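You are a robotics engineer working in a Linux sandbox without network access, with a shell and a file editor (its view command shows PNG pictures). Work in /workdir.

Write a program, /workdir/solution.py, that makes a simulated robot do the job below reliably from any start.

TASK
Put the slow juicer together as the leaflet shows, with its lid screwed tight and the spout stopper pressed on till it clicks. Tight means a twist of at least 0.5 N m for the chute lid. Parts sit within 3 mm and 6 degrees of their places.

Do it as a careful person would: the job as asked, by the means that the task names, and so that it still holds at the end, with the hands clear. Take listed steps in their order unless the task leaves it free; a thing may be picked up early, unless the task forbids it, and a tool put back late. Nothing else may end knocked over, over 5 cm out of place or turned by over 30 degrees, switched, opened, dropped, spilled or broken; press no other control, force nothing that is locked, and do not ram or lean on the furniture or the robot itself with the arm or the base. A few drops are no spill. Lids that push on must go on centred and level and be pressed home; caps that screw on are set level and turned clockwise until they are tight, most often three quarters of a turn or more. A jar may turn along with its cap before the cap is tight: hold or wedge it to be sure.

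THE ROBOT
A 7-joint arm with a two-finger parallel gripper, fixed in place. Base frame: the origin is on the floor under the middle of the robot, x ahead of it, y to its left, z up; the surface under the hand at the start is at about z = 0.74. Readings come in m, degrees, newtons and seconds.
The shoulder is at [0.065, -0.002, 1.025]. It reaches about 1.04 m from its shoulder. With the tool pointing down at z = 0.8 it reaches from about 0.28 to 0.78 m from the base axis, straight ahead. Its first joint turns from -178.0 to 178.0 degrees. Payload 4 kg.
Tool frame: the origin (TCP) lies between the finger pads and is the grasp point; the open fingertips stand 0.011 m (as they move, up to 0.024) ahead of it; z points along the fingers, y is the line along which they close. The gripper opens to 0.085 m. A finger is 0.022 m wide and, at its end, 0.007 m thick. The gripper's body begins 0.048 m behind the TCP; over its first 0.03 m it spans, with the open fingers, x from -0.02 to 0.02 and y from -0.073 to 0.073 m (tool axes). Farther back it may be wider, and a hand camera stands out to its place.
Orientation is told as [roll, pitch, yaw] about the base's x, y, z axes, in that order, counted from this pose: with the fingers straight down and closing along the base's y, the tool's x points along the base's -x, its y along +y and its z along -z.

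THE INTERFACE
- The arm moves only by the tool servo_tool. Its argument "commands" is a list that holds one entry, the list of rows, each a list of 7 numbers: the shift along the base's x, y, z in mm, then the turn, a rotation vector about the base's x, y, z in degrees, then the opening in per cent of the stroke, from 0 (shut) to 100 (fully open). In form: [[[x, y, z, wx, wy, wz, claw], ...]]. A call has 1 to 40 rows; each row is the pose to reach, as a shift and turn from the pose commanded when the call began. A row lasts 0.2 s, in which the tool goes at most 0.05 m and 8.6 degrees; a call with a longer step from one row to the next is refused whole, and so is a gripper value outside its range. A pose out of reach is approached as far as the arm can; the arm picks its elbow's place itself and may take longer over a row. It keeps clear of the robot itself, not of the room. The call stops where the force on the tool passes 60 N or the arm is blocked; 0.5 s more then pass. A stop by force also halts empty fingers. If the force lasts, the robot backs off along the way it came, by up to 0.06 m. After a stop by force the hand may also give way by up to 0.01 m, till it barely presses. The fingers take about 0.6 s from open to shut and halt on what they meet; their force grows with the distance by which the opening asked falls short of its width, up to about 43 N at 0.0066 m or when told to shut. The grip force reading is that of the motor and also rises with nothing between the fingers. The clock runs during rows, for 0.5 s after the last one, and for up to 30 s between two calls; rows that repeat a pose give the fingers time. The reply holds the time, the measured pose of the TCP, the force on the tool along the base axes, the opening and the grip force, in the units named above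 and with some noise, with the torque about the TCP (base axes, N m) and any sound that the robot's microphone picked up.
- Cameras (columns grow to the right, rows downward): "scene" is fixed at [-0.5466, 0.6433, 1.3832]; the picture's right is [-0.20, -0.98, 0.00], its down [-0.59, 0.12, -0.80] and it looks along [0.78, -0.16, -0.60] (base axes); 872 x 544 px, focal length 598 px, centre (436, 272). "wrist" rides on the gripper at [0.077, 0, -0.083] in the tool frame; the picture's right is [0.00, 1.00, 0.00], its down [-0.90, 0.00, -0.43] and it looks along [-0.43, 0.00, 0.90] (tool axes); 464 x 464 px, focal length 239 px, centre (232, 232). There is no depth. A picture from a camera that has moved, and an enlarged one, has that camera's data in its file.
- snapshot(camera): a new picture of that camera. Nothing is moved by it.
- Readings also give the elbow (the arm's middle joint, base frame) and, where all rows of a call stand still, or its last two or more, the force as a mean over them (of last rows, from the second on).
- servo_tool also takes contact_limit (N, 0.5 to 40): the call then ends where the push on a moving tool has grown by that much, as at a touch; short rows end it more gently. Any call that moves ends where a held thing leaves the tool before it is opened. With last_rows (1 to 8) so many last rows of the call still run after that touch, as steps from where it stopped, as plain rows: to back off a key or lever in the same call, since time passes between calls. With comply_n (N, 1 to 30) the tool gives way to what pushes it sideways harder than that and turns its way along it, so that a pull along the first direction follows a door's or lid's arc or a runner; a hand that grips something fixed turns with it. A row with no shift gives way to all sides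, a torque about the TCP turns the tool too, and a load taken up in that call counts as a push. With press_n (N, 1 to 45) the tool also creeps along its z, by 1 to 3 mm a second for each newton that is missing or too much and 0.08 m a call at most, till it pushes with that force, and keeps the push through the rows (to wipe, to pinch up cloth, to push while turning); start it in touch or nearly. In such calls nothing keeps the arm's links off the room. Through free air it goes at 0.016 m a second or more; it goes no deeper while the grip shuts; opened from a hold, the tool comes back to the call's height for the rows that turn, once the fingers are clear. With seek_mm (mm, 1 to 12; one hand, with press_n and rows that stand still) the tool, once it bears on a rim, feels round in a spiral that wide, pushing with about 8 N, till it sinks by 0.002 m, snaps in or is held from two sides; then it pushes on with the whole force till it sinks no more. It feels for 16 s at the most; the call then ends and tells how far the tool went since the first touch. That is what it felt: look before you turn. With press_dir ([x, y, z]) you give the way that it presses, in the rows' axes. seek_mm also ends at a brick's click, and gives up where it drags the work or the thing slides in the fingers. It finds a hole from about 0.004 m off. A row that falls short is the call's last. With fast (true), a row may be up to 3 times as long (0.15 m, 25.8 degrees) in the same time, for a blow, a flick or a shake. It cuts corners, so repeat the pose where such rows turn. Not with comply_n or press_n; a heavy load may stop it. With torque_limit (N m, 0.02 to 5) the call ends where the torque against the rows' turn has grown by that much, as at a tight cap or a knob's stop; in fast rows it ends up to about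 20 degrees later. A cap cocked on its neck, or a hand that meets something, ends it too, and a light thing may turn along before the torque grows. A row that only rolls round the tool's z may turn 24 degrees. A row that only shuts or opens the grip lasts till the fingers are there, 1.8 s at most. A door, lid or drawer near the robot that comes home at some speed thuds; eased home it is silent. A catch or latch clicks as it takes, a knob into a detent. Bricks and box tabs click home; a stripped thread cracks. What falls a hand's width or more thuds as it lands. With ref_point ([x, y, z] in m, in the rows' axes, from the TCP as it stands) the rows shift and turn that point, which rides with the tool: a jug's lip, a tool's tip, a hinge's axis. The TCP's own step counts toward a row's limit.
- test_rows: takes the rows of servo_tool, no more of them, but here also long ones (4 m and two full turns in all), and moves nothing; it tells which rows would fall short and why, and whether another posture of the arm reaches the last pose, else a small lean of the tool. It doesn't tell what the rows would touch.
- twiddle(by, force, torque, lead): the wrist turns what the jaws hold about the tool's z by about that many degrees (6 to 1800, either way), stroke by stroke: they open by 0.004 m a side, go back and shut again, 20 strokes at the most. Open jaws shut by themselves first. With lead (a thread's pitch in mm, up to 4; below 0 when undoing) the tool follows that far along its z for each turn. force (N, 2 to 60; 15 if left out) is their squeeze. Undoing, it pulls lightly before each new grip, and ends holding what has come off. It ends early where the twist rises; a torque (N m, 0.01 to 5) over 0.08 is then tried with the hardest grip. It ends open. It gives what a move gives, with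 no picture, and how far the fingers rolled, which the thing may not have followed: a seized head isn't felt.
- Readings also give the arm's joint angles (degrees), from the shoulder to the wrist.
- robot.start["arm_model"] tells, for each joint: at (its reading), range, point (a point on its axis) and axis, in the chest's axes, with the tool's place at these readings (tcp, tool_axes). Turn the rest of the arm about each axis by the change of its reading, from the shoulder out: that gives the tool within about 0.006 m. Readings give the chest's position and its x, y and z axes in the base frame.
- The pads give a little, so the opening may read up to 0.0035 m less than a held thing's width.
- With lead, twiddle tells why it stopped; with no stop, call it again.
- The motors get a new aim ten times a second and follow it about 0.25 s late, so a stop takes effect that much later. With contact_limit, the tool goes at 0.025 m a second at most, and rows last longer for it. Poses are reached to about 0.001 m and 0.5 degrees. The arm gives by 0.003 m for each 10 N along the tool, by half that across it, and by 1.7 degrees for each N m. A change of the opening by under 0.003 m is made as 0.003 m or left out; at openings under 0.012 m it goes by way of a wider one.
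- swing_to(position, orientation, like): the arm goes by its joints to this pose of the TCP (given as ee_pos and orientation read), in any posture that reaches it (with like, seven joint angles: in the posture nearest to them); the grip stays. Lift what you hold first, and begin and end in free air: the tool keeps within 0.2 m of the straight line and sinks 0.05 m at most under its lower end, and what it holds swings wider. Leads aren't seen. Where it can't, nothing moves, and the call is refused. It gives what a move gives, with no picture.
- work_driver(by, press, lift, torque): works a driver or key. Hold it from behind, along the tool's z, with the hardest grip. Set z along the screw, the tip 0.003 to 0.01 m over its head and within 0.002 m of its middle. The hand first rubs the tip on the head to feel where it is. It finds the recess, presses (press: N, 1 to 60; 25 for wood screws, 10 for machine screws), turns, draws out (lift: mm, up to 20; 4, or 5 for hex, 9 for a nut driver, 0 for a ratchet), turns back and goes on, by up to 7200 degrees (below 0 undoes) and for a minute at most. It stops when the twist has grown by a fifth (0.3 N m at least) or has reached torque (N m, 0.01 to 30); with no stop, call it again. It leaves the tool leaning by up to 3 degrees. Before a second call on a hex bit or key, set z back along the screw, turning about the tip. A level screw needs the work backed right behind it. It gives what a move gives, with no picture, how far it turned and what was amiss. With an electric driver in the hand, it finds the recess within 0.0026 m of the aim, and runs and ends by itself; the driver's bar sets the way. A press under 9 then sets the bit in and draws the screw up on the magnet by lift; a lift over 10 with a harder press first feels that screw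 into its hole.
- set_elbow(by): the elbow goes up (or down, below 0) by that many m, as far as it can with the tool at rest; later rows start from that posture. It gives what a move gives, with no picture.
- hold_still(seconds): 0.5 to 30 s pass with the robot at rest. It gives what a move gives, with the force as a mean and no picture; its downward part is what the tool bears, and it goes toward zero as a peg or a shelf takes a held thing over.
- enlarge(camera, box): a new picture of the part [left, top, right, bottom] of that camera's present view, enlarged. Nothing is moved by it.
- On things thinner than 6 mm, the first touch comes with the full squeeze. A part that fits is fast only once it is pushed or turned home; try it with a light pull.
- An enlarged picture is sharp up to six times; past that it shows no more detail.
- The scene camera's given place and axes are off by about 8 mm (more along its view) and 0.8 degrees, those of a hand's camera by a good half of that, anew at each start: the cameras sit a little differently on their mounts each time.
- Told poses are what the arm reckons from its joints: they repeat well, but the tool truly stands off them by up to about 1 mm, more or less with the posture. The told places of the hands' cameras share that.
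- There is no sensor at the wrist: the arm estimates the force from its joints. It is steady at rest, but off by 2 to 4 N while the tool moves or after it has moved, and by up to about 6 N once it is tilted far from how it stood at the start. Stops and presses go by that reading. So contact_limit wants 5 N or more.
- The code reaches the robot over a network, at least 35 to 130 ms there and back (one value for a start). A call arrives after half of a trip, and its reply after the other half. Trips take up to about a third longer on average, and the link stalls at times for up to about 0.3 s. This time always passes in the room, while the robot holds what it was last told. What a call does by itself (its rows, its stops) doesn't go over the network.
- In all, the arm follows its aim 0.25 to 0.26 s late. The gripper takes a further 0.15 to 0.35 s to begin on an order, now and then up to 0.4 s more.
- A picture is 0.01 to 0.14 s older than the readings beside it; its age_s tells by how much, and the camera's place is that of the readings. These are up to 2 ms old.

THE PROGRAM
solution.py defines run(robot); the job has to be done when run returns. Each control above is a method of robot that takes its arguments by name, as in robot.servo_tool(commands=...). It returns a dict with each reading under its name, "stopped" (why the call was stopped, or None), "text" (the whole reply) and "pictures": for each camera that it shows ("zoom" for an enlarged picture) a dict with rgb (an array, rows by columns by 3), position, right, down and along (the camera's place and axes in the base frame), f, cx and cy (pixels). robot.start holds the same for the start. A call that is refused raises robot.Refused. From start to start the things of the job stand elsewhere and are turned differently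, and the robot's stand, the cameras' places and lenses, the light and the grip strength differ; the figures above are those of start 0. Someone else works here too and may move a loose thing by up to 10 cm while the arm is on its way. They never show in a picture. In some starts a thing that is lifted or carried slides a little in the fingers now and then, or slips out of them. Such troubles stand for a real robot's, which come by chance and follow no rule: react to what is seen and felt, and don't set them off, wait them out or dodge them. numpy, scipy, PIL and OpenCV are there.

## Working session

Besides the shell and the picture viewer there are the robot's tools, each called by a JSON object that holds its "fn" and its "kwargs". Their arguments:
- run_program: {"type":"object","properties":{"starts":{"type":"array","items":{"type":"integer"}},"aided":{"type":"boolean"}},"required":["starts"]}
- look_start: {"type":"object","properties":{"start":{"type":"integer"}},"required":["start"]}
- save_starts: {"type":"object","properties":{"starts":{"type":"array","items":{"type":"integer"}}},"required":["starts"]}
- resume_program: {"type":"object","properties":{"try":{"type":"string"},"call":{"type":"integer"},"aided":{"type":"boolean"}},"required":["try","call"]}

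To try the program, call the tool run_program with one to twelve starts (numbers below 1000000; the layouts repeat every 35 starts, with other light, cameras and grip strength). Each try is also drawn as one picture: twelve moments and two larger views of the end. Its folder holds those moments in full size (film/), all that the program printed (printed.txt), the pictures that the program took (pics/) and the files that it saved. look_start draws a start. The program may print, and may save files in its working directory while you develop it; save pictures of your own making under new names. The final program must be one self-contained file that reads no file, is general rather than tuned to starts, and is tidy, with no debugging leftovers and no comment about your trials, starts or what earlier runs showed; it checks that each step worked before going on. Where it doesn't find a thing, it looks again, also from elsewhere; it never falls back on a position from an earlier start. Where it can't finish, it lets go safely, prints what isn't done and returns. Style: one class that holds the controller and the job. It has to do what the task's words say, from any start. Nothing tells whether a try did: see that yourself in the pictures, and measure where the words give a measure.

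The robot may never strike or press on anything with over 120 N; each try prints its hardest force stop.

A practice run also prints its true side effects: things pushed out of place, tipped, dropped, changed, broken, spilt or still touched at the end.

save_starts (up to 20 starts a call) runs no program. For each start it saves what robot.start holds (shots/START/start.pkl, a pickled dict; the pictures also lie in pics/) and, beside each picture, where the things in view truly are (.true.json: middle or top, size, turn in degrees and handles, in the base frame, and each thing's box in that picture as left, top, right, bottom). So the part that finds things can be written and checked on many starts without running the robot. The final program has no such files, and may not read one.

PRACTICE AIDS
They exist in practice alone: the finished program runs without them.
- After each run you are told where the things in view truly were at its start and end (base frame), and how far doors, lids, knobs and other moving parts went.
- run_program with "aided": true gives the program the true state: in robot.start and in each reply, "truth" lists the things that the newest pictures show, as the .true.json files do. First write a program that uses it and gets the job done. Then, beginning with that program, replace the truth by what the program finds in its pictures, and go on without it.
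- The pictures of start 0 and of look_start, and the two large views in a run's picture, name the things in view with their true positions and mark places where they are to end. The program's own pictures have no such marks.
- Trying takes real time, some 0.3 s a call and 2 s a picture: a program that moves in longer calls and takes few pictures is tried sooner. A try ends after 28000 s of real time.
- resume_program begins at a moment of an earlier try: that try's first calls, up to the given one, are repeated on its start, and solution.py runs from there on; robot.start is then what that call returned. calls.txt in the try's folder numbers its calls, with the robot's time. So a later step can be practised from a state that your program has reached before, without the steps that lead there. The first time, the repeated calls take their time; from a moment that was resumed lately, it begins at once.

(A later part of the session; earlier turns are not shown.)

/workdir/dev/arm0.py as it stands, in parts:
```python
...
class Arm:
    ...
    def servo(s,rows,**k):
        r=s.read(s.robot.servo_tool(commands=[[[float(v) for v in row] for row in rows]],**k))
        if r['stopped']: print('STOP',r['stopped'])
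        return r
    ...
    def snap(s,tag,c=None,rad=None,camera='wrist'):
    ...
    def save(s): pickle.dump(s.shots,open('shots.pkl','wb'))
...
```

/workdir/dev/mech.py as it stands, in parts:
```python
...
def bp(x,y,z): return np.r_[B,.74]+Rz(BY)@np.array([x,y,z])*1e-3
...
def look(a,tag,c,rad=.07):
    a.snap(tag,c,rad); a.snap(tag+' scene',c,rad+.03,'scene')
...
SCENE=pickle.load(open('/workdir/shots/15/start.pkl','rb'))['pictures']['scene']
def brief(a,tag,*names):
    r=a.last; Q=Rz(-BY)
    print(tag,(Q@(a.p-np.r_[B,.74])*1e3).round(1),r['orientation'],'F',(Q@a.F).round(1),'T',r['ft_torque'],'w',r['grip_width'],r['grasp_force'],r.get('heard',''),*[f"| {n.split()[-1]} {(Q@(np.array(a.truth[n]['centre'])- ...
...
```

View /workdir/tmp/a.png

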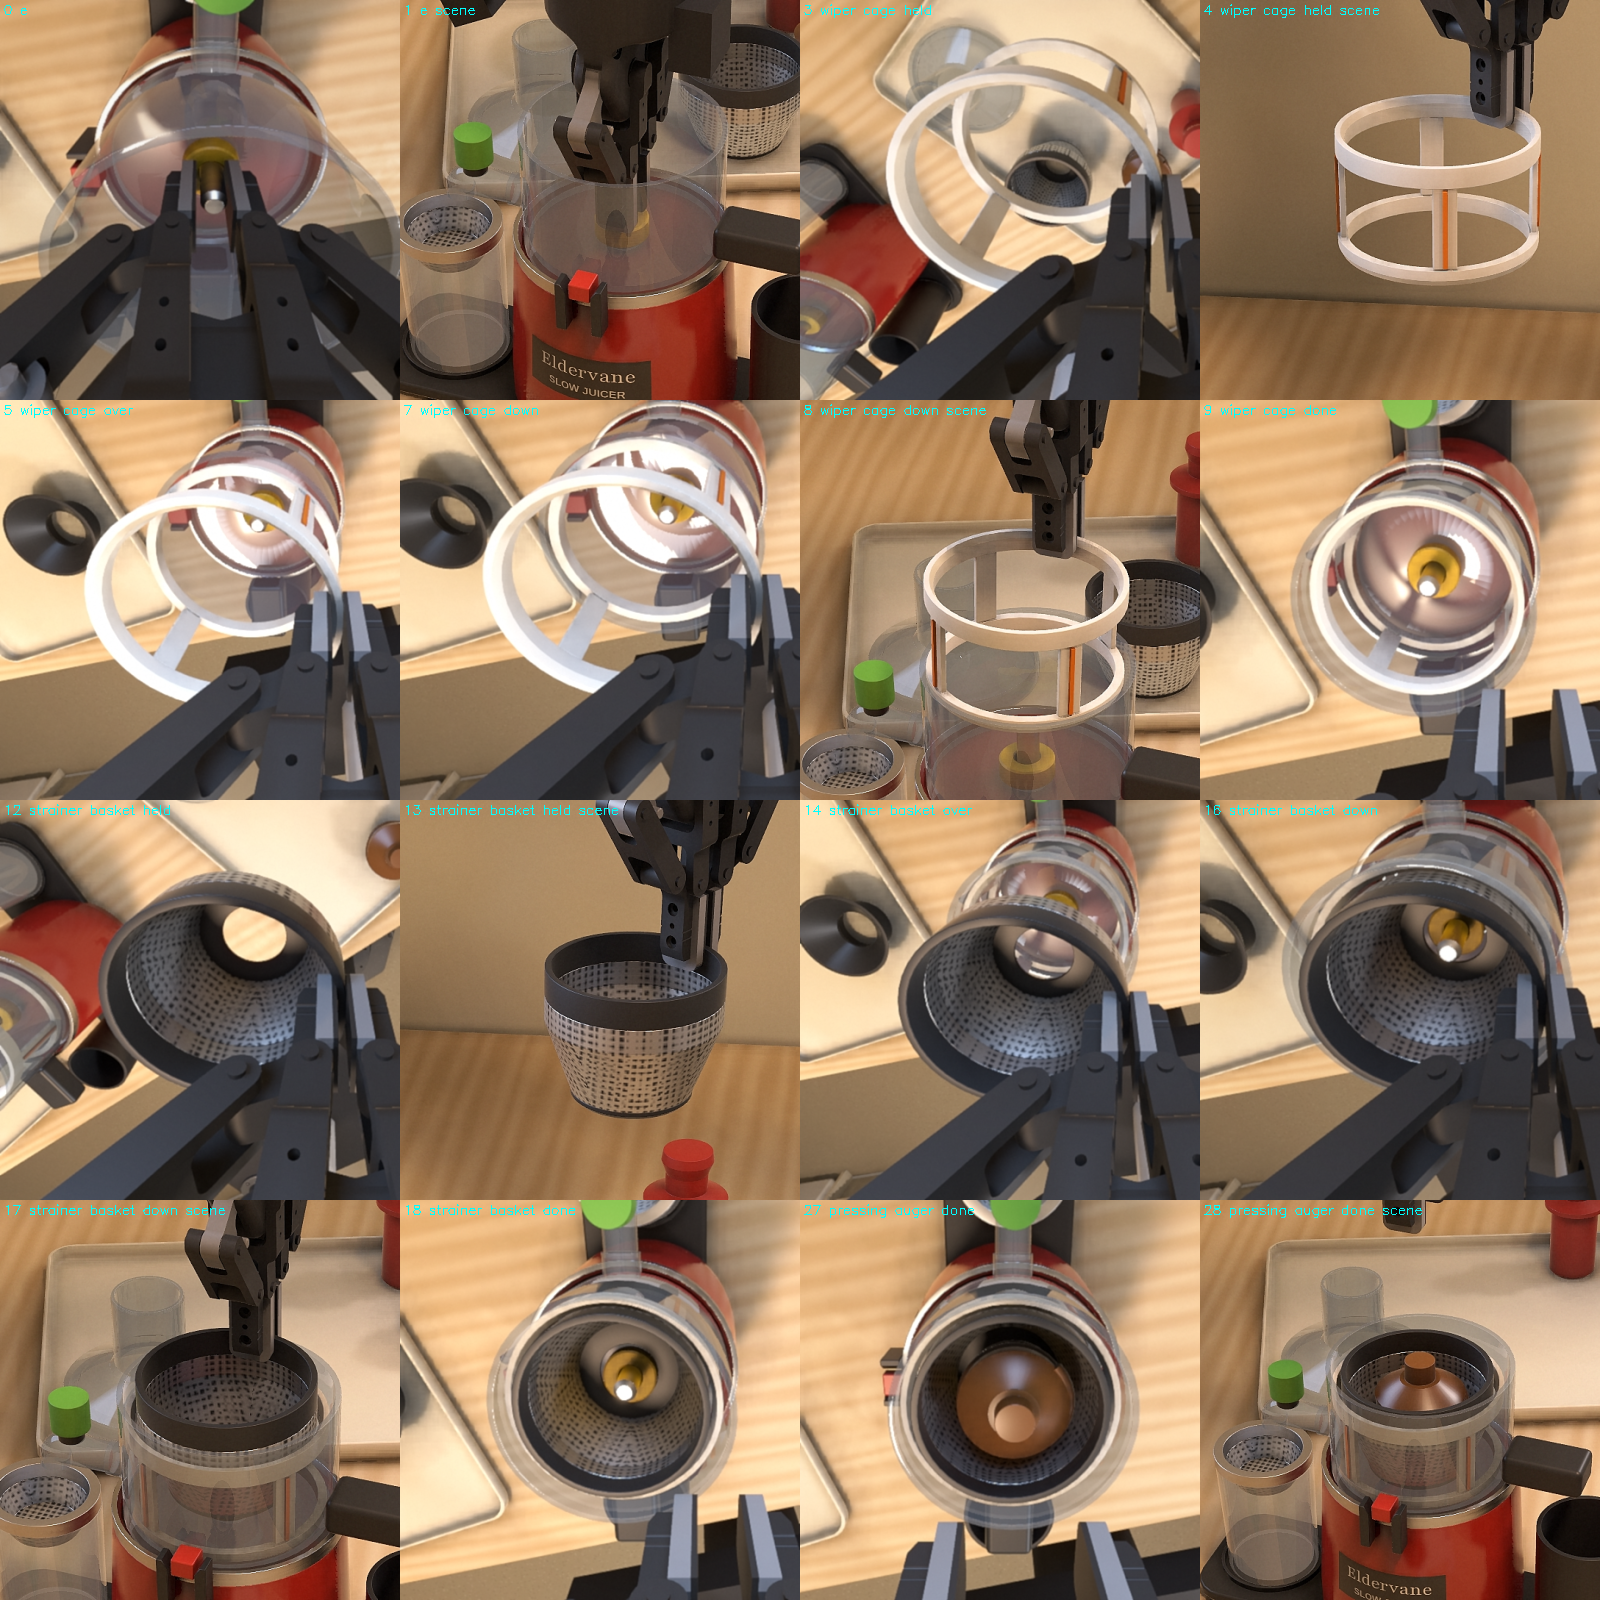

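```bash
cd /workdir; ls; ls dev tmp runs; cat dev/arm0.py; cat dev/mech.py; cat solution.py
```

```text
dev
pics
runs
shots
solution.py
start0
tmp
dev:
__pycache__
arm0.py
meas.py
mech.py

runs:
002_start0
003_start15
004_start15
005_start15
006_start15
007_start15
008_start15
009_start15
010_start15

tmp:
a.png
b.png
c15.pkl
cal.py
cal2.py
last.sh
m0.png
m1.png
m15.npy
m2.png
mont.py
ms.py
mt.py
ortho.py
rel.py
rz.py
tri.py
w.png
w.py
import numpy as np, pickle
from scipy.spatial.transform import Rotation as Rot
DOWN=np.diag([-1.,1,-1])
np.set_printoptions(precision=4,suppress=True,linewidth=200)
def az(p): return np.degrees(np.arctan2(p[1],p[0]-0.06))
def Rz(a): return Rot.from_euler('z',a,degrees=True).as_matrix()
def Ry(a): return Rot.from_euler('y',a,degrees=True).as_matrix()
CAM=np.array([0.076,0,-0.083])
class Arm:
    def __init__(s,robot):
        s.robot=robot; s.read(robot.start); s.claw=100 if s.width>0.08 else 0; s.shots=[]
        s.truth={}
        s.tr(robot.start)
    def tr(s,r):
        for x in r.get('truth',[]) or []: s.truth[x['name']]=x
    def read(s,r):
        s.last=r; s.p=np.array(r['ee_pos']); s.R=Rot.from_euler('xyz',r['orientation'],degrees=True).as_matrix()@DOWN
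        s.width=r['grip_width']; s.F=np.array(r['force'])
        s.yaw=az(s.p)+(r['orientation'][2]-az(s.p))%360
        q=r['joint angles'][6]
        if q>100 and s.yaw-az(s.p)<90: s.yaw+=360
        if q<-100 and s.yaw-az(s.p)>270: s.yaw-=360
        if hasattr(s,'truth'): s.tr(r)
        return r
    def servo(s,rows,**k):
        r=s.read(s.robot.servo_tool(commands=[[[float(v) for v in row] for row in rows]],**k))
        if r['stopped']: print('STOP',r['stopped'])
        return r
    def move(s,p,yaw=None,tilt=0,claw=None,step=0.04,**k):
        p=np.array(p,float)
        if claw is not None: s.claw=claw
        if yaw is None: yaw=s.yaw
        else: yaw=az(p)+(yaw-az(p))%360
        T0=Rot.from_matrix(Rz(-s.yaw)@s.R@DOWN).as_rotvec(); T1=np.radians([0,tilt,0])
        n=int(max(1,np.ceil(np.linalg.norm(p-s.p)/step),np.ceil((abs(yaw-s.yaw)+np.degrees(np.linalg.norm(T1-T0)))/8)))
        P=[(s.p+(p-s.p)*i/n,Rz(s.yaw+(yaw-s.yaw)*i/n)@Rot.from_rotvec(T0+(T1-T0)*i/n).as_matrix()@DOWN) for i in range(1,n+1)]
        for i in range(0,n,40):
            r=s.servo([[*(q-s.p)*1000,*Rot.from_matrix(R@s.R.T).as_rotvec(degrees=True),s.claw] for q,R in P[i:i+40]],**k)
            if r['stopped']: break
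        return r
    def snap(s,tag,c=None,rad=None,camera='wrist'):
        if c is None:
            r=s.robot.snapshot(camera=camera); p=r['pictures'][camera]
        else:
            if camera=='wrist':
                d=s.R.T@(np.array(c)-s.p)-CAM; z=d@[-.43,0,.903]; u=232+239.1*d[1]/z; v=232+239.1*(d@[-.903,0,-.43])/z; w=min(232,max(39,239.1*rad/z))
                u=np.clip(u,w,464-w); v=np.clip(v,w,464-w); h=w
            else:
                q=s.scene; d=np.array(c)-q['position']; z=d@q['along']; u=q['cx']+q['f']*d@q['right']/z; v=q['cy']+q['f']*d@q['down']/z
                h=min(272,max(45,q['f']*rad/z)); w=h*1.6; u=np.clip(u,w,872-w); v=np.clip(v,h,544-h)
            r=s.robot.enlarge(camera=camera,box=[int(u-w),int(v-h),int(u+w),int(v+h)]); p=r['pictures']['zoom']
        s.tr(r)
        s.shots.append(dict(p,tag=tag,p=s.p,R=s.R,width=s.width,camera=camera,truth=dict(s.truth),q=s.last['joint angles']))
        return p
    def save(s): pickle.dump(s.shots,open('shots.pkl','wb'))
    def log(s,tag):
        r=s.last
        extra={k:v for k,v in r.items() if k not in('text','clock','ee_pos','orientation','force','ft_torque','grip_width','grasp_force','joint angles','elbow','chest position','chest axes','truth','pictures','stopped',"joints allow a turn about the tool's z of",'arm_model')}
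        print(tag,r['clock'],r['ee_pos'],r['orientation'],'F',r['force'],'T',r['ft_torque'],'w',r['grip_width'],r['grasp_force'],'q',[round(x) for x in r['joint angles']],extra or '')
from arm0 import *
cs=pickle.load(open('/workdir/tmp/c15.pkl','rb'))
Z=.7434; B=cs['juicer base']; BY=166.7
def bp(x,y,z): return np.r_[B,.74]+Rz(BY)@np.array([x,y,z])*1e-3
def pct(w): return float(np.clip(w/85.3*100,0,100))
def grip(a,w):
    a.claw=pct(w); a.servo([[0,0,0,0,0,0,a.claw]]*2)
def tell(a,n,goal=None):
    t=a.truth[n]; print('  TRUTH',n,t['centre'],t['yaw'],t['tilt'],t['foot_top_z'],'goal',goal)
def look(a,tag,c,rad=.07):
    a.snap(tag,c,rad); a.snap(tag+' scene',c,rad+.03,'scene')
def pick(a,n,yaw,h,w0,w1,off=(0,0,0),top=1.0):
    p=np.r_[cs[n],Z+h*1e-3]+off
    a.move([*p[:2],max(a.p[2],.95)],yaw,claw=pct(w0)); a.move(p+[0,0,.05]); a.move(p,contact_limit=8); a.log(n+' at'); a.snap(n+' at',p,.07)
    grip(a,w1); a.log(n+' gripped'); a.move(p+[0,0,.03],step=.01); a.move([*p[:2],top]); a.log(n+' lifted'); look(a,n+' held',a.p-off-[0,0,.02]); tell(a,n)
def put(a,n,foot,yaw,h,w0,off=(0,0,0),over=.03,below=.002,top=1.0,release=True,lim=8):
    p=foot+[0,0,h*1e-3]+off
    a.move([*p[:2],a.p[2]],yaw); a.move(p+[0,0,over],step=.02); a.move(p+[0,0,over]); a.log(n+' over'); look(a,n+' over',a.p-off-[0,0,.03],.08)
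    a.move(p-[0,0,below],step=.003,contact_limit=lim); a.log(n+' down'); print('   short by',(a.p-p)*1e3); look(a,n+' down',a.p-off-[0,0,.02])
    if release: let(a,n,foot,w0,top)
def let(a,n,foot,w0,top=1.0):
    grip(a,w0); a.log(n+' open'); a.move(a.p+[0,0,.04],step=.01); a.move([*a.p[:2],top]); look(a,n+' done',foot+[0,0,.04],.09); tell(a,n,foot)
SCENE=pickle.load(open('/workdir/shots/15/start.pkl','rb'))['pictures']['scene']
def brief(a,tag,*names):
    r=a.last; Q=Rz(-BY)
    print(tag,(Q@(a.p-np.r_[B,.74])*1e3).round(1),r['orientation'],'F',(Q@a.F).round(1),'T',r['ft_torque'],'w',r['grip_width'],r['grasp_force'],r.get('heard',''),*[f"| {n.split()[-1]} {(Q@(np.array(a.truth[n]['centre'])-np.r_[B,.74])*1e3).round(0)} y{a.truth[n]['yaw']} t{a.truth[n]['tilt']}" for n in names])
def push(a,names,n=20,dz=-3,fmax=40):
    for i in range(n):
        r=a.servo([[0,0,dz/2,0,0,0,a.claw],[0,0,dz,0,0,0,a.claw]]); brief(a,'d%d'%i,*names)
        if a.F[2]>fmax: break
import sys; sys.path.insert(0,'/workdir/dev')
from mech import *
def run(robot):
    a=Arm(robot); a.scene=SCENE; a.claw=0
    try:
        N=['shaft seal','juicer bowl']
        a.move(a.p-[0,0,.012],step=.003); brief(a,'on',*N)
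        grip(a,38); brief(a,'open',*N); a.move(a.p+[0,0,.022]); grip(a,16); a.move(bp(0,0,160),step=.003); brief(a,'pushed',*N)
        push(a,N,n=8,fmax=30)
        look(a,'e',bp(0,0,150),.08)
        a.move(a.p+[0,0,.13]); brief(a,'up',*N)
        y=-81-135
        pick(a,'wiper cage',y,58+24-7,22,0,Rz(y)@[0,.0485,0],top=1.03); put(a,'wiper cage',bp(0,0,119+20),BY,75,14,Rz(BY)@[0,.0485,0],over=.06,top=1.03,below=.004)
        pick(a,'strainer basket',y,66+24-10,22,0,Rz(y)@[0,.0435,0],top=1.03); put(a,'strainer basket',bp(0,0,119+15),BY,80,12,Rz(BY)@[0,.0435,0],over=.06,top=1.03,below=.01)
        pick(a,'pressing auger',y,50+24,35,0,top=1.03); put(a,'pressing auger',bp(0,0,131),BY,74,30,over=.04,top=1.05)
        pick(a,'chute lid',-81-135,50+21,70,0,top=1.05); put(a,'chute lid',bp(0,0,115+65),az(B)+290,71,70,over=.025,top=1.05,release=False)
    finally: a.save()
```

```bash
cd /workdir; cat dev/meas.py; cat tmp/rz.py; cat tmp/mt.py; cat tmp/ms.py; cat tmp/last.sh; tail -15 runs/010_start15/calls.txt
```

```text
import numpy as np, pickle, cv2
from scipy.spatial.transform import Rotation as Rot
from scipy.optimize import least_squares
from scipy import ndimage as ndi
np.set_printoptions(precision=4,suppress=True,linewidth=200)
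def cam(s,m):
    A=np.stack([s['right'],s['down'],s['along']],1); u,_,vt=np.linalg.svd(A); A=u@vt
    return s['position']+A@m[:3], A@Rot.from_rotvec(m[3:6]).as_matrix()
def proj(s,m,P):
    C,A=cam(s,m); d=(P-C)@A; n=d[...,:2]/d[...,2:]
    if len(m)>6: n=n*(1+m[6]+m[7]*(n**2).sum(-1,keepdims=True))
    return n*s['f']+[s['cx']-.5,s['cy']-.5]+(m[8:10] if len(m)>8 else 0)
def circ(c,r,z,n=90):
    t=np.arange(n)*2*np.pi/n
    return np.stack([c[0]+r*np.cos(t),c[1]+r*np.sin(t),z+0*t],-1)
def samp(im,uv):
    sh=uv.shape[:-1]; uv=uv.reshape(-1,sh[-1],2).astype(np.float32)
    return cv2.remap(im,uv,None,cv2.INTER_LINEAR,borderMode=cv2.BORDER_REPLICATE).reshape(*sh,-1)
def edges(s,uv,rng):
    t=np.roll(uv,-1,0)-np.roll(uv,1,0); n=np.stack([t[:,1],-t[:,0]],1); n/=np.linalg.norm(n,axis=1)[:,None]
    im=cv2.GaussianBlur(s['rgb'].astype(np.float32),(0,0),.7)
    k=np.arange(-rng-.5,rng+.51,.25)
    pr=samp(im,uv[:,None]+k[None,:,None]*n[:,None])
    g=np.linalg.norm(pr[:,4:]-pr[:,:-4],axis=-1); k=k[2:-2]
    g=ndi.gaussian_filter1d(g,2,axis=1)
    i=g.argmax(1); ok=(i>0)&(i<len(k)-1)&(uv.min(1)>3)&(uv.max(1)<460)
    return uv+k[i][:,None]*n,n,g.max(1)*ok
import sys; sys.path.insert(0,'dev')
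from meas import *
S=pickle.load(open('runs/004_start15/shots.pkl','rb'))
T={k:np.array(v['centre']) for k,v in S[-1]['truth'].items()}
m=np.load('tmp/m15.npy')
def tens(s):
    im=cv2.GaussianBlur(np.sqrt(s['rgb'].astype(np.float32)+5)*16,(0,0),.8)
    gx,gy=cv2.Sobel(im,5,1,0)/8,cv2.Sobel(im,5,0,1)/8
    a,b,c=(gx*gx).sum(2),(gx*gy).sum(2),(gy*gy).sum(2)
    return np.dstack([a-c,2*b,a+c])
def score(s,c,r,z):
    t=np.arange(120)*2*np.pi/120
    P=np.stack(np.broadcast_arrays(c[...,0,None]+r[...,None]*np.cos(t),c[...,1,None]+r[...,None]*np.sin(t),z[...,None]+0*t),-1)
    uv=proj(s,m,P); tt=np.roll(uv,-1,-2)-np.roll(uv,1,-2); tt/=np.linalg.norm(tt,axis=-1,keepdims=True)
    if 'T' not in s: s['T']=tens(s)
    G=samp(s['T'],uv); al=-(G[...,0]*(tt[...,0]**2-tt[...,1]**2)+G[...,1]*2*tt[...,0]*tt[...,1])/(G[...,2]+1e-6)
    g=np.sqrt(G[...,2])
    return (np.clip(al,0,1)**16*np.log1p(g/2)).mean(-1)
seed={'juicer base':(.0605,.86),'juice cup':(.0315,.8283),'pulp cup':(.0315,.8283),'foam sieve':(.0315,.7674),'juicer bowl':(.055,.8183),'shaft seal':(.015,.7544),'wiper cage':(.0508,.8014),'strainer basket':(.045,.809),'pressing auger':(.008,.8033),'feed hopper':(.0463,.7832),'fruit pusher':(.016,.838),'spout stopper':(.0104,.7614),'chute lid':(.0245,.8233)}
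out=[];cs={}
for n,(r0,z0) in seed.items():
    V=[s for s in S if s['tag']==n]; c=T[n][:2].copy()
    y=np.radians(S[-1]['truth'][n]['yaw']); ey=np.array([-np.sin(y),np.cos(y)])
    if n=='juicer bowl': c=c+ey*.007
    if n=='juicer base': c=c+ey*.004
    x=np.r_[c,r0,z0]
    for st,k in((.001,5),(.0004,3),(.00015,3)):
        g=np.stack(np.meshgrid(*[np.arange(-k,k+1)*st]*4),-1).reshape(-1,4)+x
        sc=sum(score(s,g[:,:2],g[:,2],g[:,3]) for s in V); x=g[sc.argmax()]
    print(n,x,(x[:2]-T[n][:2])*1000); cs[n]=x[:2]
    zb=.74 if 'base' in n else .7434
    rr=np.arange(.003,.068,.00025); zz=np.arange(-.005,.1,.00025)+(.06 if 'base' in n else 0)
    M=np.array([np.prod([score(s,x[:2],rr,np.array(zb+z))+.02 for s in V],0)**(1/len(V)) for z in zz])
    pk=(M==ndi.maximum_filter(M,7)); I=sorted(zip(M[pk],*np.nonzero(pk)),reverse=True)[:9]
    print('   ',' '.join(f'({rr[j]*1e3:.1f},{zz[i]*1e3:.1f}:{v:.2f})' for v,i,j in I))
    im=cv2.applyColorMap((255*np.sqrt(M/M.max()))[::-1].astype(np.uint8),cv2.COLORMAP_INFERNO); cv2.putText(im,n,(5,15),0,.5,(255,255,255)); out.append(im)
pickle.dump(cs,open('tmp/c15.pkl','wb'))
out.append(out[0]*0)
cv2.imwrite('tmp/a.png',np.vstack([np.hstack(out[:7]),np.hstack(out[7:])]))
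import sys,cv2,numpy as np
# montage: out cols scale files...
out,cols,sc=sys.argv[1],int(sys.argv[2]),float(sys.argv[3])
ims=[cv2.imread(f) for f in sys.argv[4:]]
ims=[cv2.resize(i,None,fx=sc,fy=sc,interpolation=cv2.INTER_AREA if sc<1 else cv2.INTER_CUBIC) for i in ims]
h=max(i.shape[0] for i in ims);w=max(i.shape[1] for i in ims)
rows=(len(ims)+cols-1)//cols
M=np.zeros((rows*h,cols*w,3),np.uint8)
for k,i in enumerate(ims):
    cv2.putText(i,sys.argv[4+k].split('/')[-1][:-4],(3,14),0,0.45,(255,255,0),1)
    M[k//cols*h:k//cols*h+i.shape[0],k%cols*w:k%cols*w+i.shape[1]]=i
cv2.imwrite(out,M)
import sys,cv2,pickle,re,numpy as np
S=pickle.load(open(sys.argv[1]+'/shots.pkl','rb')); pat=sys.argv[2]; sz=int(sys.argv[3]); cols=int(sys.argv[4])
ims=[]
for k,s in enumerate(S):
    if not re.search(pat,s['tag']): continue
    im=s['rgb'][:,:,::-1]
    if im.shape[1]>im.shape[0]: im=im[:,164:708]
    im=cv2.resize(im,(sz,sz),interpolation=cv2.INTER_AREA); cv2.putText(im,f"{k} {s['tag']}",(3,14),0,0.45,(255,255,0),1); ims.append(im)
while len(ims)%cols: ims.append(ims[0]*0)
cv2.imwrite('tmp/a.png',np.vstack([np.hstack(ims[i:i+cols]) for i in range(0,len(ims),cols)]))
cd /workdir; d=$(ls -d runs/* | tail -1); echo $d; sed 's/ q \[[^]]*\]//; s/{.mean.*//; s/{.stopped.*//; s/: the force on the tool changed.*//' $d/printed.txt | cut -c1-170 | head -${1:-42}
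215 262.2 s servo_tool
216 262.3 s enlarge
217 264.2 s servo_tool
218 265.3 s servo_tool
219 267.1 s servo_tool
220 267.1 s enlarge
221 267.2 s enlarge
222 271.7 s servo_tool
223 272.8 s servo_tool
224 273.6 s servo_tool
225 273.6 s enlarge
226 273.7 s enlarge
227 276.1 s servo_tool
228 276.2 s enlarge
229 276.3 s enlarge
```

```bash
cd /workdir; ls runs/010_start15 runs/010_start15/film; ls start0/pics; cat shots/15/pics/000_scene.true.json | head -c 5000; tail -30 runs/010_start15/printed.txt | cut -c1-250
```

```text
runs/010_start15:
calls.txt
film
film.png
pics
printed.txt
shots.pkl
solution.py

runs/010_start15/film:
00_161s.png
01_171s.png
02_183s.png
03_195s.png
04_205s.png
05_217s.png
06_217s.png
07_231s.png
08_244s.png
09_257s.png
10_272s.png
11_276s.png
000_scene.json
000_scene.png
000_wrist.json
000_wrist.png
{"time_s": 0.0, "things": [{"name": "juicer base", "centre": [0.446, 0.034, 0.817], "size": [0.3, 0.136, 0.155], "yaw": 167.0, "tilt": 0, "foot_top_z": [0.74, 0.895], "box": [337, 198, 509, 308]}, {"name": "juice cup", "centre": [0.436, 0.434, 0.786], "size": [0.063, 0.063, 0.085], "yaw": -84.0, "tilt": 0, "foot_top_z": [0.744, 0.829], "box": [362, 432, 417, 517]}, {"name": "pulp cup", "centre": [0.34, 0.425, 0.786], "size": [0.063, 0.063, 0.085], "yaw": -84.0, "tilt": 0, "foot_top_z": [0.744, 0.829], "box": [448, 433, 503, 518]}, {"name": "foam sieve", "centre": [0.351, 0.262, 0.756], "size": [0.063, 0.063, 0.024], "yaw": -84.0, "tilt": 0, "foot_top_z": [0.744, 0.768], "box": [448, 358, 493, 397]}, {"name": "juicer bowl", "centre": [0.547, 0.367, 0.781], "size": [0.21, 0.124, 0.075], "yaw": -84.0, "tilt": 0, "foot_top_z": [0.744, 0.819], "box": [259, 363, 365, 511]}, {"name": "shaft seal", "centre": [0.342, 0.343, 0.75], "size": [0.03, 0.03, 0.012], "yaw":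 -84.0, "tilt": 0, "foot_top_z": [0.744, 0.756], "box": [462, 422, 485, 435]}, {"name": "wiper cage", "centre": [0.477, -0.373, 0.773], "size": [0.102, 0.102, 0.058], "yaw": -81.0, "tilt": 0, "foot_top_z": [0.744, 0.802], "box": [406, 120, 453, 166]}, {"name": "strainer basket", "centre": [0.395, -0.245, 0.777], "size": [0.09, 0.09, 0.066], "yaw": -81.0, "tilt": 0, "foot_top_z": [0.744, 0.81], "box": [441, 149, 486, 196]}, {"name": "pressing auger", "centre": [0.335, -0.33, 0.774], "size": [0.054, 0.054, 0.06], "yaw": -81.0, "tilt": 0, "foot_top_z": [0.744, 0.804], "box": [481, 141, 507, 173]}, {"name": "feed hopper", "centre": [0.446, 0.279, 0.764], "size": [0.094, 0.094, 0.04], "yaw": -84.0, "tilt": 0, "foot_top_z": [0.744, 0.784], "box": [368, 347, 436, 407]}, {"name": "fruit pusher", "centre": [0.367, -0.412, 0.792], "size": [0.052, 0.052, 0.096], "yaw": -81.0, "tilt": 0, "foot_top_z": [0.744, 0.84], "box": [469, 106, 493, 152]}, {"name": "spout stopper", "centre": [0.399, 0.357, 0.753], "size": [0.021, 0.021, 0.018], "yaw": -84.0, "tilt": 0, "foot_top_z": [0.744, 0.762], "box": [421, 427, 438, 449]}, {"name": "chute lid", "centre": [0.531, -0.235, 0.784], "size": [0.119, 0.119, 0.08], "yaw": -81.0, "tilt": 0, "foot_top_z": [0.744, 0.824], "box": [368, 147, 426, 203]}, {"name": "juicer leaflet", "centre": [0.839, -0.003, 0.873], "size": [0.42, 0.193, 0.265], "yaw": -97.0, "tilt": 0, "foot_top_z": [0.74, 1.005], "box": [41, 60, 304, 342]}]}wiper cage open 200.4 [0.4346, -0.0152, 0.9949] [0.2, -0.1, 166.8] F [1.5, 0.1, 0.7] T [0.03, 0.41, 0.02] w 0.014 0.1 q [-31, 16, -36, 101, 10, 66, -22] {'mean force': [1.25, 0.21, 0.86]}
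  TRUTH wiper cage [0.446, 0.033, 0.889] -48.0 0 [0.86, 0.918] goal [0.4457 0.0321 0.879 ]
strainer basket at 210.2 [0.3695, -0.2803, 0.8233] [0.0, 0.1, 143.8] F [1.9, 0.6, 1.3] T [0.05, 0.41, 0.15] w 0.022 0.1 q [-52, 33, -14, 110, 12, 39, -6] 
strainer basket gripped 211.6 [0.3696, -0.2803, 0.8234] [0.0, 0.1, 143.8] F [2.0, 1.0, 1.6] T [0.06, 0.4, 0.16] w 0.0048 34.1 q [-52, 33, -14, 110, 12, 39, -6] {'mean force': [1.98, 0.79, 1.5]}
strainer basket lifted 214.5 [0.3701, -0.2796, 1.0299] [-0.1, 0.0, 143.8] F [-0.5, 0.1, -1.5] T [-0.02, 0.2, -0.04] w 0.0048 33.8 q [-56, 17, -18, 90, 5, 74, 1] 
  TRUTH strainer basket [0.395, -0.245, 0.984] -81.0 0 [0.951, 1.017] goal None
strainer basket over 218.1 [0.4354, -0.0109, 1.0141] [0.1, 0.0, 166.7] F [0.1, 0.3, 0.1] T [-0.26, 0.31, -0.13] w 0.0048 34.0 q [-29, 14, -34, 99, 8, 69, -20] 
STOP stopped in row 24: the force on the tool changed by as much as was asked; the commanded pose now lies on the row's line, as far along as the tool got
strainer basket down 223.5 [0.4364, -0.0094, 0.9521] [0.0, 0.0, 166.7] F [0.8, 0.9, -0.5] T [0.21, 0.18, -0.3] w 0.0048 34.4 q [-28, 19, -34, 106, 12, 58, -24] {'stopped in row 24': "the force on the tool changed by as much as was asked; the commande
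   short by [ 0.757   0.8308 -1.9   ]
strainer basket open 225.0 [0.4369, -0.0113, 0.9542] [0.2, 0.1, 166.6] F [0.3, 0.6, 4.1] T [-0.39, 0.26, -0.34] w 0.012 0.6 q [-28, 19, -34, 106, 12, 59, -24] {'mean force': [0.31, 1.06, 2.84]}
  TRUTH strainer basket [0.447, 0.033, 0.893] -58.0 0 [0.86, 0.926] goal [0.4457 0.0321 0.874 ]
pressing auger at 235.8 [0.3358, -0.3306, 0.8173] [0.0, -0.2, 144.1] F [0.4, 1.1, 1.7] T [-0.12, 0.24, -0.04] w 0.0348 0.1 q [-59, 35, -13, 107, 12, 39, 4] 
pressing auger gripped 237.2 [0.3358, -0.3307, 0.8172] [0.0, -0.2, 144.1] F [0.5, 1.0, 1.7] T [-0.1, 0.24, -0.01] w 0.018 36.9 q [-59, 35, -13, 107, 12, 39, 4] {'mean force': [0.37, 1.06, 1.8]}
pressing auger lifted 240.8 [0.3356, -0.3313, 1.0285] [-0.2, 0.1, 144.1] F [-0.7, 1.8, -0.3] T [-0.33, 0.01, -0.26] w 0.018 36.4 q [-62, 19, -16, 88, 5, 74, 10] 
  TRUTH pressing auger [0.335, -0.331, 0.985] -81.0 0 [0.955, 1.015] goal None
pressing auger over 246.2 [0.4461, 0.0329, 0.9858] [0.1, -0.1, 166.8] F [-0.4, 1.1, -0.9] T [-0.21, -0.01, 0.04] w 0.018 37.0 q [-23, 18, -36, 100, 12, 65, -30] 
STOP stopped in row 15: the force on the tool changed by as much as was asked; the commanded pose now lies on the row's line, as far along as the tool got
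pressing auger down 250.2 [0.4459, 0.0317, 0.9452] [0.1, -0.1, 166.8] F [0.2, 1.7, 3.3] T [-0.37, 0.23, 0.05] w 0.018 36.9 q [-22, 21, -35, 105, 14, 58, -32] {'stopped in row 15': "the force on the tool changed by as much as was asked; the commanded 
   short by [ 0.2498 -0.4025  0.2   ]
pressing auger open 251.7 [0.4459, 0.0317, 0.9452] [0.1, -0.1, 166.8] F [0.3, 1.7, 3.0] T [-0.34, 0.24, 0.07] w 0.03 0.0 q [-22, 21, -35, 105, 14, 58, -32] {'mean force': [0.21, 1.7, 3.1]}
  TRUTH pressing auger [0.446, 0.031, 0.902] -58.0 0 [0.872, 0.932] goal [0.4457 0.0321 0.871 ]
chute lid at 262.2 [0.5312, -0.2345, 0.8146] [0.0, -0.1, 144.0] F [-0.3, 1.5, 2.4] T [-0.25, 0.12, -0.04] w 0.07 0.1 q [-38, 45, -20, 87, 18, 51, -23] 
chute lid gripped 264.2 [0.5312, -0.2344, 0.8145] [0.0, -0.1, 144.0] F [0.5, 1.1, 2.0] T [-0.28, 0.25, -0.05] w 0.0472 36.6 q [-38, 45, -20, 87, 18, 51, -23] {'mean force': [0.37, 1.2, 2.09]}
chute lid lifted 267.1 [0.5301, -0.2347, 1.0505] [0.0, 0.2, 144.1] F [0.5, -0.1, -2.7] T [0.02, 0.26, -0.16] w 0.0472 36.7 q [-39, 32, -23, 64, 12, 86, -18] 
  TRUTH chute lid [0.53, -0.235, 1.02] -81.0 0 [0.98, 1.06] goal None
chute lid over 273.6 [0.4456, 0.032, 1.0166] [-0.1, -0.3, -65.5] F [0.4, 0.0, -0.3] T [-0.01, 0.26, -0.05] w 0.0472 36.6 q [-41, 25, -66, 96, 24, 74, 85] 
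STOP stopped in row 9: the force on the tool changed by as much as was asked; the commanded pose now lies on the row's line, as far along as the tool got
chute lid down 276.1 [0.4455, 0.0324, 0.9952] [0.0, 0.2, -65.5] F [1.9, 0.3, -0.7] T [-0.19, 0.62, -0.16] w 0.0472 36.9 q [-41, 26, -65, 99, 25, 71, 84] {'stopped in row 9': "the force on the tool changed by as much as was asked; the commanded pose n
   short by [-0.1502  0.2975  4.2   ]
```

View /workdir/start0/pics/000_scene.png

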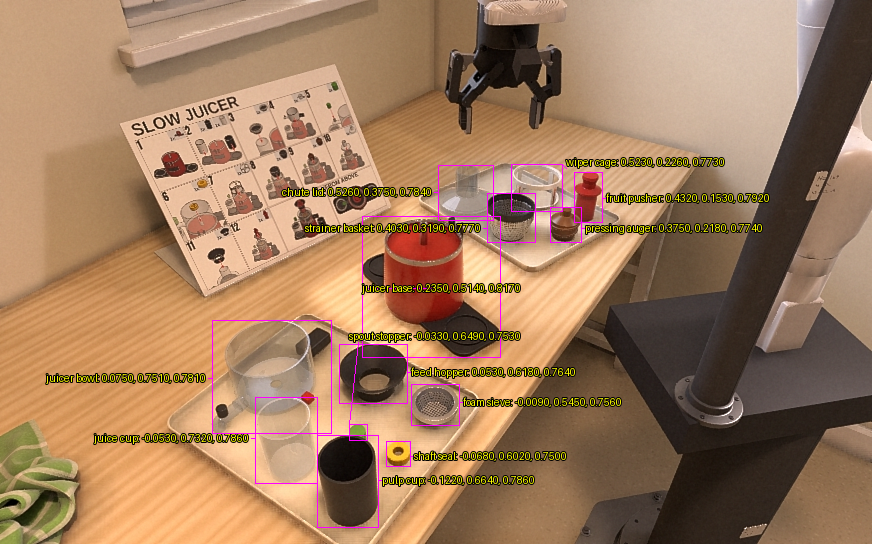

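```bash
cd /workdir; cat > solution.py <<'E'
import sys; sys.path.insert(0,'/workdir/dev')
from mech import *
def run(robot):
    a=Arm(robot); a.scene=SCENE; a.claw=0
    try:
        N=['chute lid','juicer bowl','juicer base']
        a.snap('s',bp(0,0,150),.15,'scene')
        brief(a,'s',*N)
        for i in range(18):
            r=a.servo([[0,0,0,0,0,-7,0],[0,0,0,0,0,-14,0]],press_n=8); brief(a,'t%d'%i,*N)
            if i==0: print(r['text'])
            if abs(r['ft_torque'][2])>1: break
        look(a,'e',bp(0,0,190),.08)
    finally: a.save()
E
```

```text
(no output)
```

{"fn": "resume_program", "kwargs": {"try": "010_start15", "call": 227, "aided": true}}

```text
start 15: the program ran to its end; ended at 294 s after 21 calls; force stops 0; side effects: juicer lid is still touched; picture: runs/011_start15/film.png
truly, at the start (base frame, m): juicer base middle [0.446, 0.034, 0.817], turned 167.0 degrees; juice cup middle [0.436, 0.434, 0.786], turned -84.0 degrees; pulp cup middle [0.34, 0.425, 0.786], turned -84.0 degrees; foam sieve middle [0.351, 0.262, 0.756], turned -84.0 degrees; juicer bowl middle [0.547, 0.367, 0.781], turned -84.0 degrees; shaft seal middle [0.342, 0.343, 0.75], turned -84.0 degrees; wiper cage middle [0.477, -0.373, 0.773], turned -81.0 degrees; strainer basket middle [0.395, -0.245, 0.777], turned -81.0 degrees; pressing auger middle [0.335, -0.33, 0.774], turned -81.0 degrees; feed hopper middle [0.446, 0.279, 0.764], turned -84.0 degrees; fruit pusher middle [0.367, -0.412, 0.792], turned -81.0 degrees; spout stopper middle [0.399, 0.357, 0.753], turned -84.0 degrees; chute lid middle [0.531, -0.235, 0.784], turned -81.0 degrees; juicer leaflet middle [0.839, -0.003, 0.873], turned -97.0 degrees
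truly, at the end (base frame, m): juicer base middle [0.446, 0.034, 0.817], turned 167.0 degrees; juice cup middle [0.55, 0.007, 0.792], turned -103.0 degrees; pulp cup middle [0.341, 0.056, 0.792], turned 62.0 degrees; foam sieve middle [0.55, 0.007, 0.831], turned -103.0 degrees; juicer bowl middle [0.448, 0.039, 0.893], turned 165.0 degrees; wiper cage middle [0.446, 0.034, 0.889], turned -50.0 degrees; strainer basket middle [0.446, 0.033, 0.893], turned -60.0 degrees; pressing auger middle [0.446, 0.031, 0.902], turned -58.0 degrees; feed hopper middle [0.446, 0.279, 0.764], turned -84.0 degrees; fruit pusher middle [0.367, -0.412, 0.792], turned -81.0 degrees; spout stopper middle [0.53, 0.01, 0.898], turned -105.0 degrees; chute lid middle [0.445, 0.033, 0.96], turned -76.0 degrees; juicer bowl tray middle [0.46, 0.356, 0.748], turned -84.0 degrees; juicer tray middle [0.451, -0.307, 0.748], turned -81.0 degrees; juicer leaflet middle [0.839, -0.003, 0.873], turned -97.0 degrees
[0.1, 0.2, -149.2] F [ 2.6 -1.   7. ] T [-0.13, 0.24, 0.21] w 0.0472 37.0  | lid [ -0.  -1. 222.] y-14.0 t0 | bowl [ -2.  -7. 153.] y166.0 t0 | base [ 0. -2. 77.] y167.0 t0
t6 [  0.1  -0.7 252.1] [0.1, 0.2, -163.3] F [ 3.9 -1.8  6.6] T [-0.27, -0.14, 0.33] w 0.0472 36.7  | lid [ -0.  -1. 222.] y-28.0 t0 | bowl [ -2.  -7. 153.] y166.0 t0 | base [ 0. -2. 77.] y167.0 t0
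t7 [ -0.   -0.6 251.5] [0.1, 0.2, -177.3] F [ 1.7 -0.4  4.9] T [0.08, 0.24, 0.19] w 0.0472 37.3  | lid [ -0.  -1. 221.] y-42.0 t0 | bowl [ -2.  -7. 153.] y166.0 t0 | base [ 0. -2. 77.] y167.0 t0
t8 [  0.   -0.7 251. ] [0.1, 0.2, 169.2] F [ 1.5 -0.2  7.7] T [0.1, 0.33, 0.47] w 0.0472 36.6  | lid [ -0.  -1. 221.] y-56.0 t0 | bowl [ -2.  -7. 153.] y166.0 t0 | base [ 0. -2. 77.] y167.0 t0
t9 [  0.8  -0.8 250.6] [0.1, 0.2, 155.8] F [ 3.2 -0.6  5.8] T [-0.35, 0.17, 0.69] w 0.0476 36.8  | lid [  1.  -1. 220.] y-68.0 t0 | bowl [ -1.  -7. 153.] y165.0 t0 | base [ 0. -2. 77.] y167.0 t0
t10 [ -0.4   0.  250.3] [-0.1, 0.1, 141.9] F [1.7 1.2 5. ] T [-0.33, 0.06, 0.74] w 0.048 36.9  | lid [  1.  -1. 220.] y-76.0 t0 | bowl [ -1.  -7. 153.] y165.0 t0 | base [ 0. -2. 77.] y167.0 t0
t11 [ -0.1   0.4 249.4] [-0.2, 0.5, 128.3] F [-0.   1.4  4.8] T [-0.12, 0.36, 0.68] w 0.0476 36.6  | lid [  1.  -1. 220.] y-76.0 t0 | bowl [ -1.  -7. 153.] y165.0 t0 | base [ 0. -2. 77.] y167.0 t0
t12 [ -0.5   1.3 248.7] [-0.1, 0.5, 113.7] F [0.2 1.4 2.7] T [-0.3, 0.58, 0.45] w 0.0476 36.7  | lid [  1.  -1. 220.] y-76.0 t0 | bowl [ -1.  -7. 153.] y165.0 t0 | base [ 0. -2. 77.] y167.0 t0
t13 [  0.    0.9 247.4] [-0.1, 0.2, 99.1] F [3.6 4.4 7.3] T [-0.05, 0.2, 0.29] w 0.0476 36.6  | lid [  1.  -1. 220.] y-76.0 t0 | bowl [ -1.  -7. 153.] y165.0 t0 | base [ 0. -2. 77.] y167.0 t0
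t14 [  0.8   0.3 246.9] [0.0, 0.0, 85.7] F [3.7 2.2 4.7] T [0.08, 0.18, 0.46] w 0.048 36.9  | lid [  1.  -1. 220.] y-76.0 t0 | bowl [ -1.  -7. 153.] y165.0 t0 | base [ 0. -2. 77.] y167.0 t0
t15 [  0.9  -0.2 245.9] [0.1, 0.1, 72.3] F [ 5.  -0.7  5.4] T [-0.33, -0.1, 0.79] w 0.0476 36.6  | lid [  1.  -1. 220.] y-76.0 t0 | bowl [ -1.  -7. 153.] y165.0 t0 | base [ 0. -2. 77.] y167.0 t0
t16 [  1.   -0.7 245.2] [0.1, 0.2, 57.9] F [4.2 0.3 5.7] T [-0.04, 0.09, 0.77] w 0.0476 36.7  | lid [  1.  -1. 220.] y-76.0 t0 | bowl [ -1.  -7. 153.] y165.0 t0 | base [ 0. -2. 77.] y167.0 t0
t17 [  0.3  -1.5 244.4] [0.1, 0.2, 43.3] F [ 3.6 -0.9  4.7] T [-0.01, 0.17, 0.28] w 0.0476 36.4  | lid [  1.  -1. 220.] y-76.0 t0 | bowl [ -1.  -7. 153.] y165.0 t0 | base [ 0. -2. 77.] y167.0 t0
```

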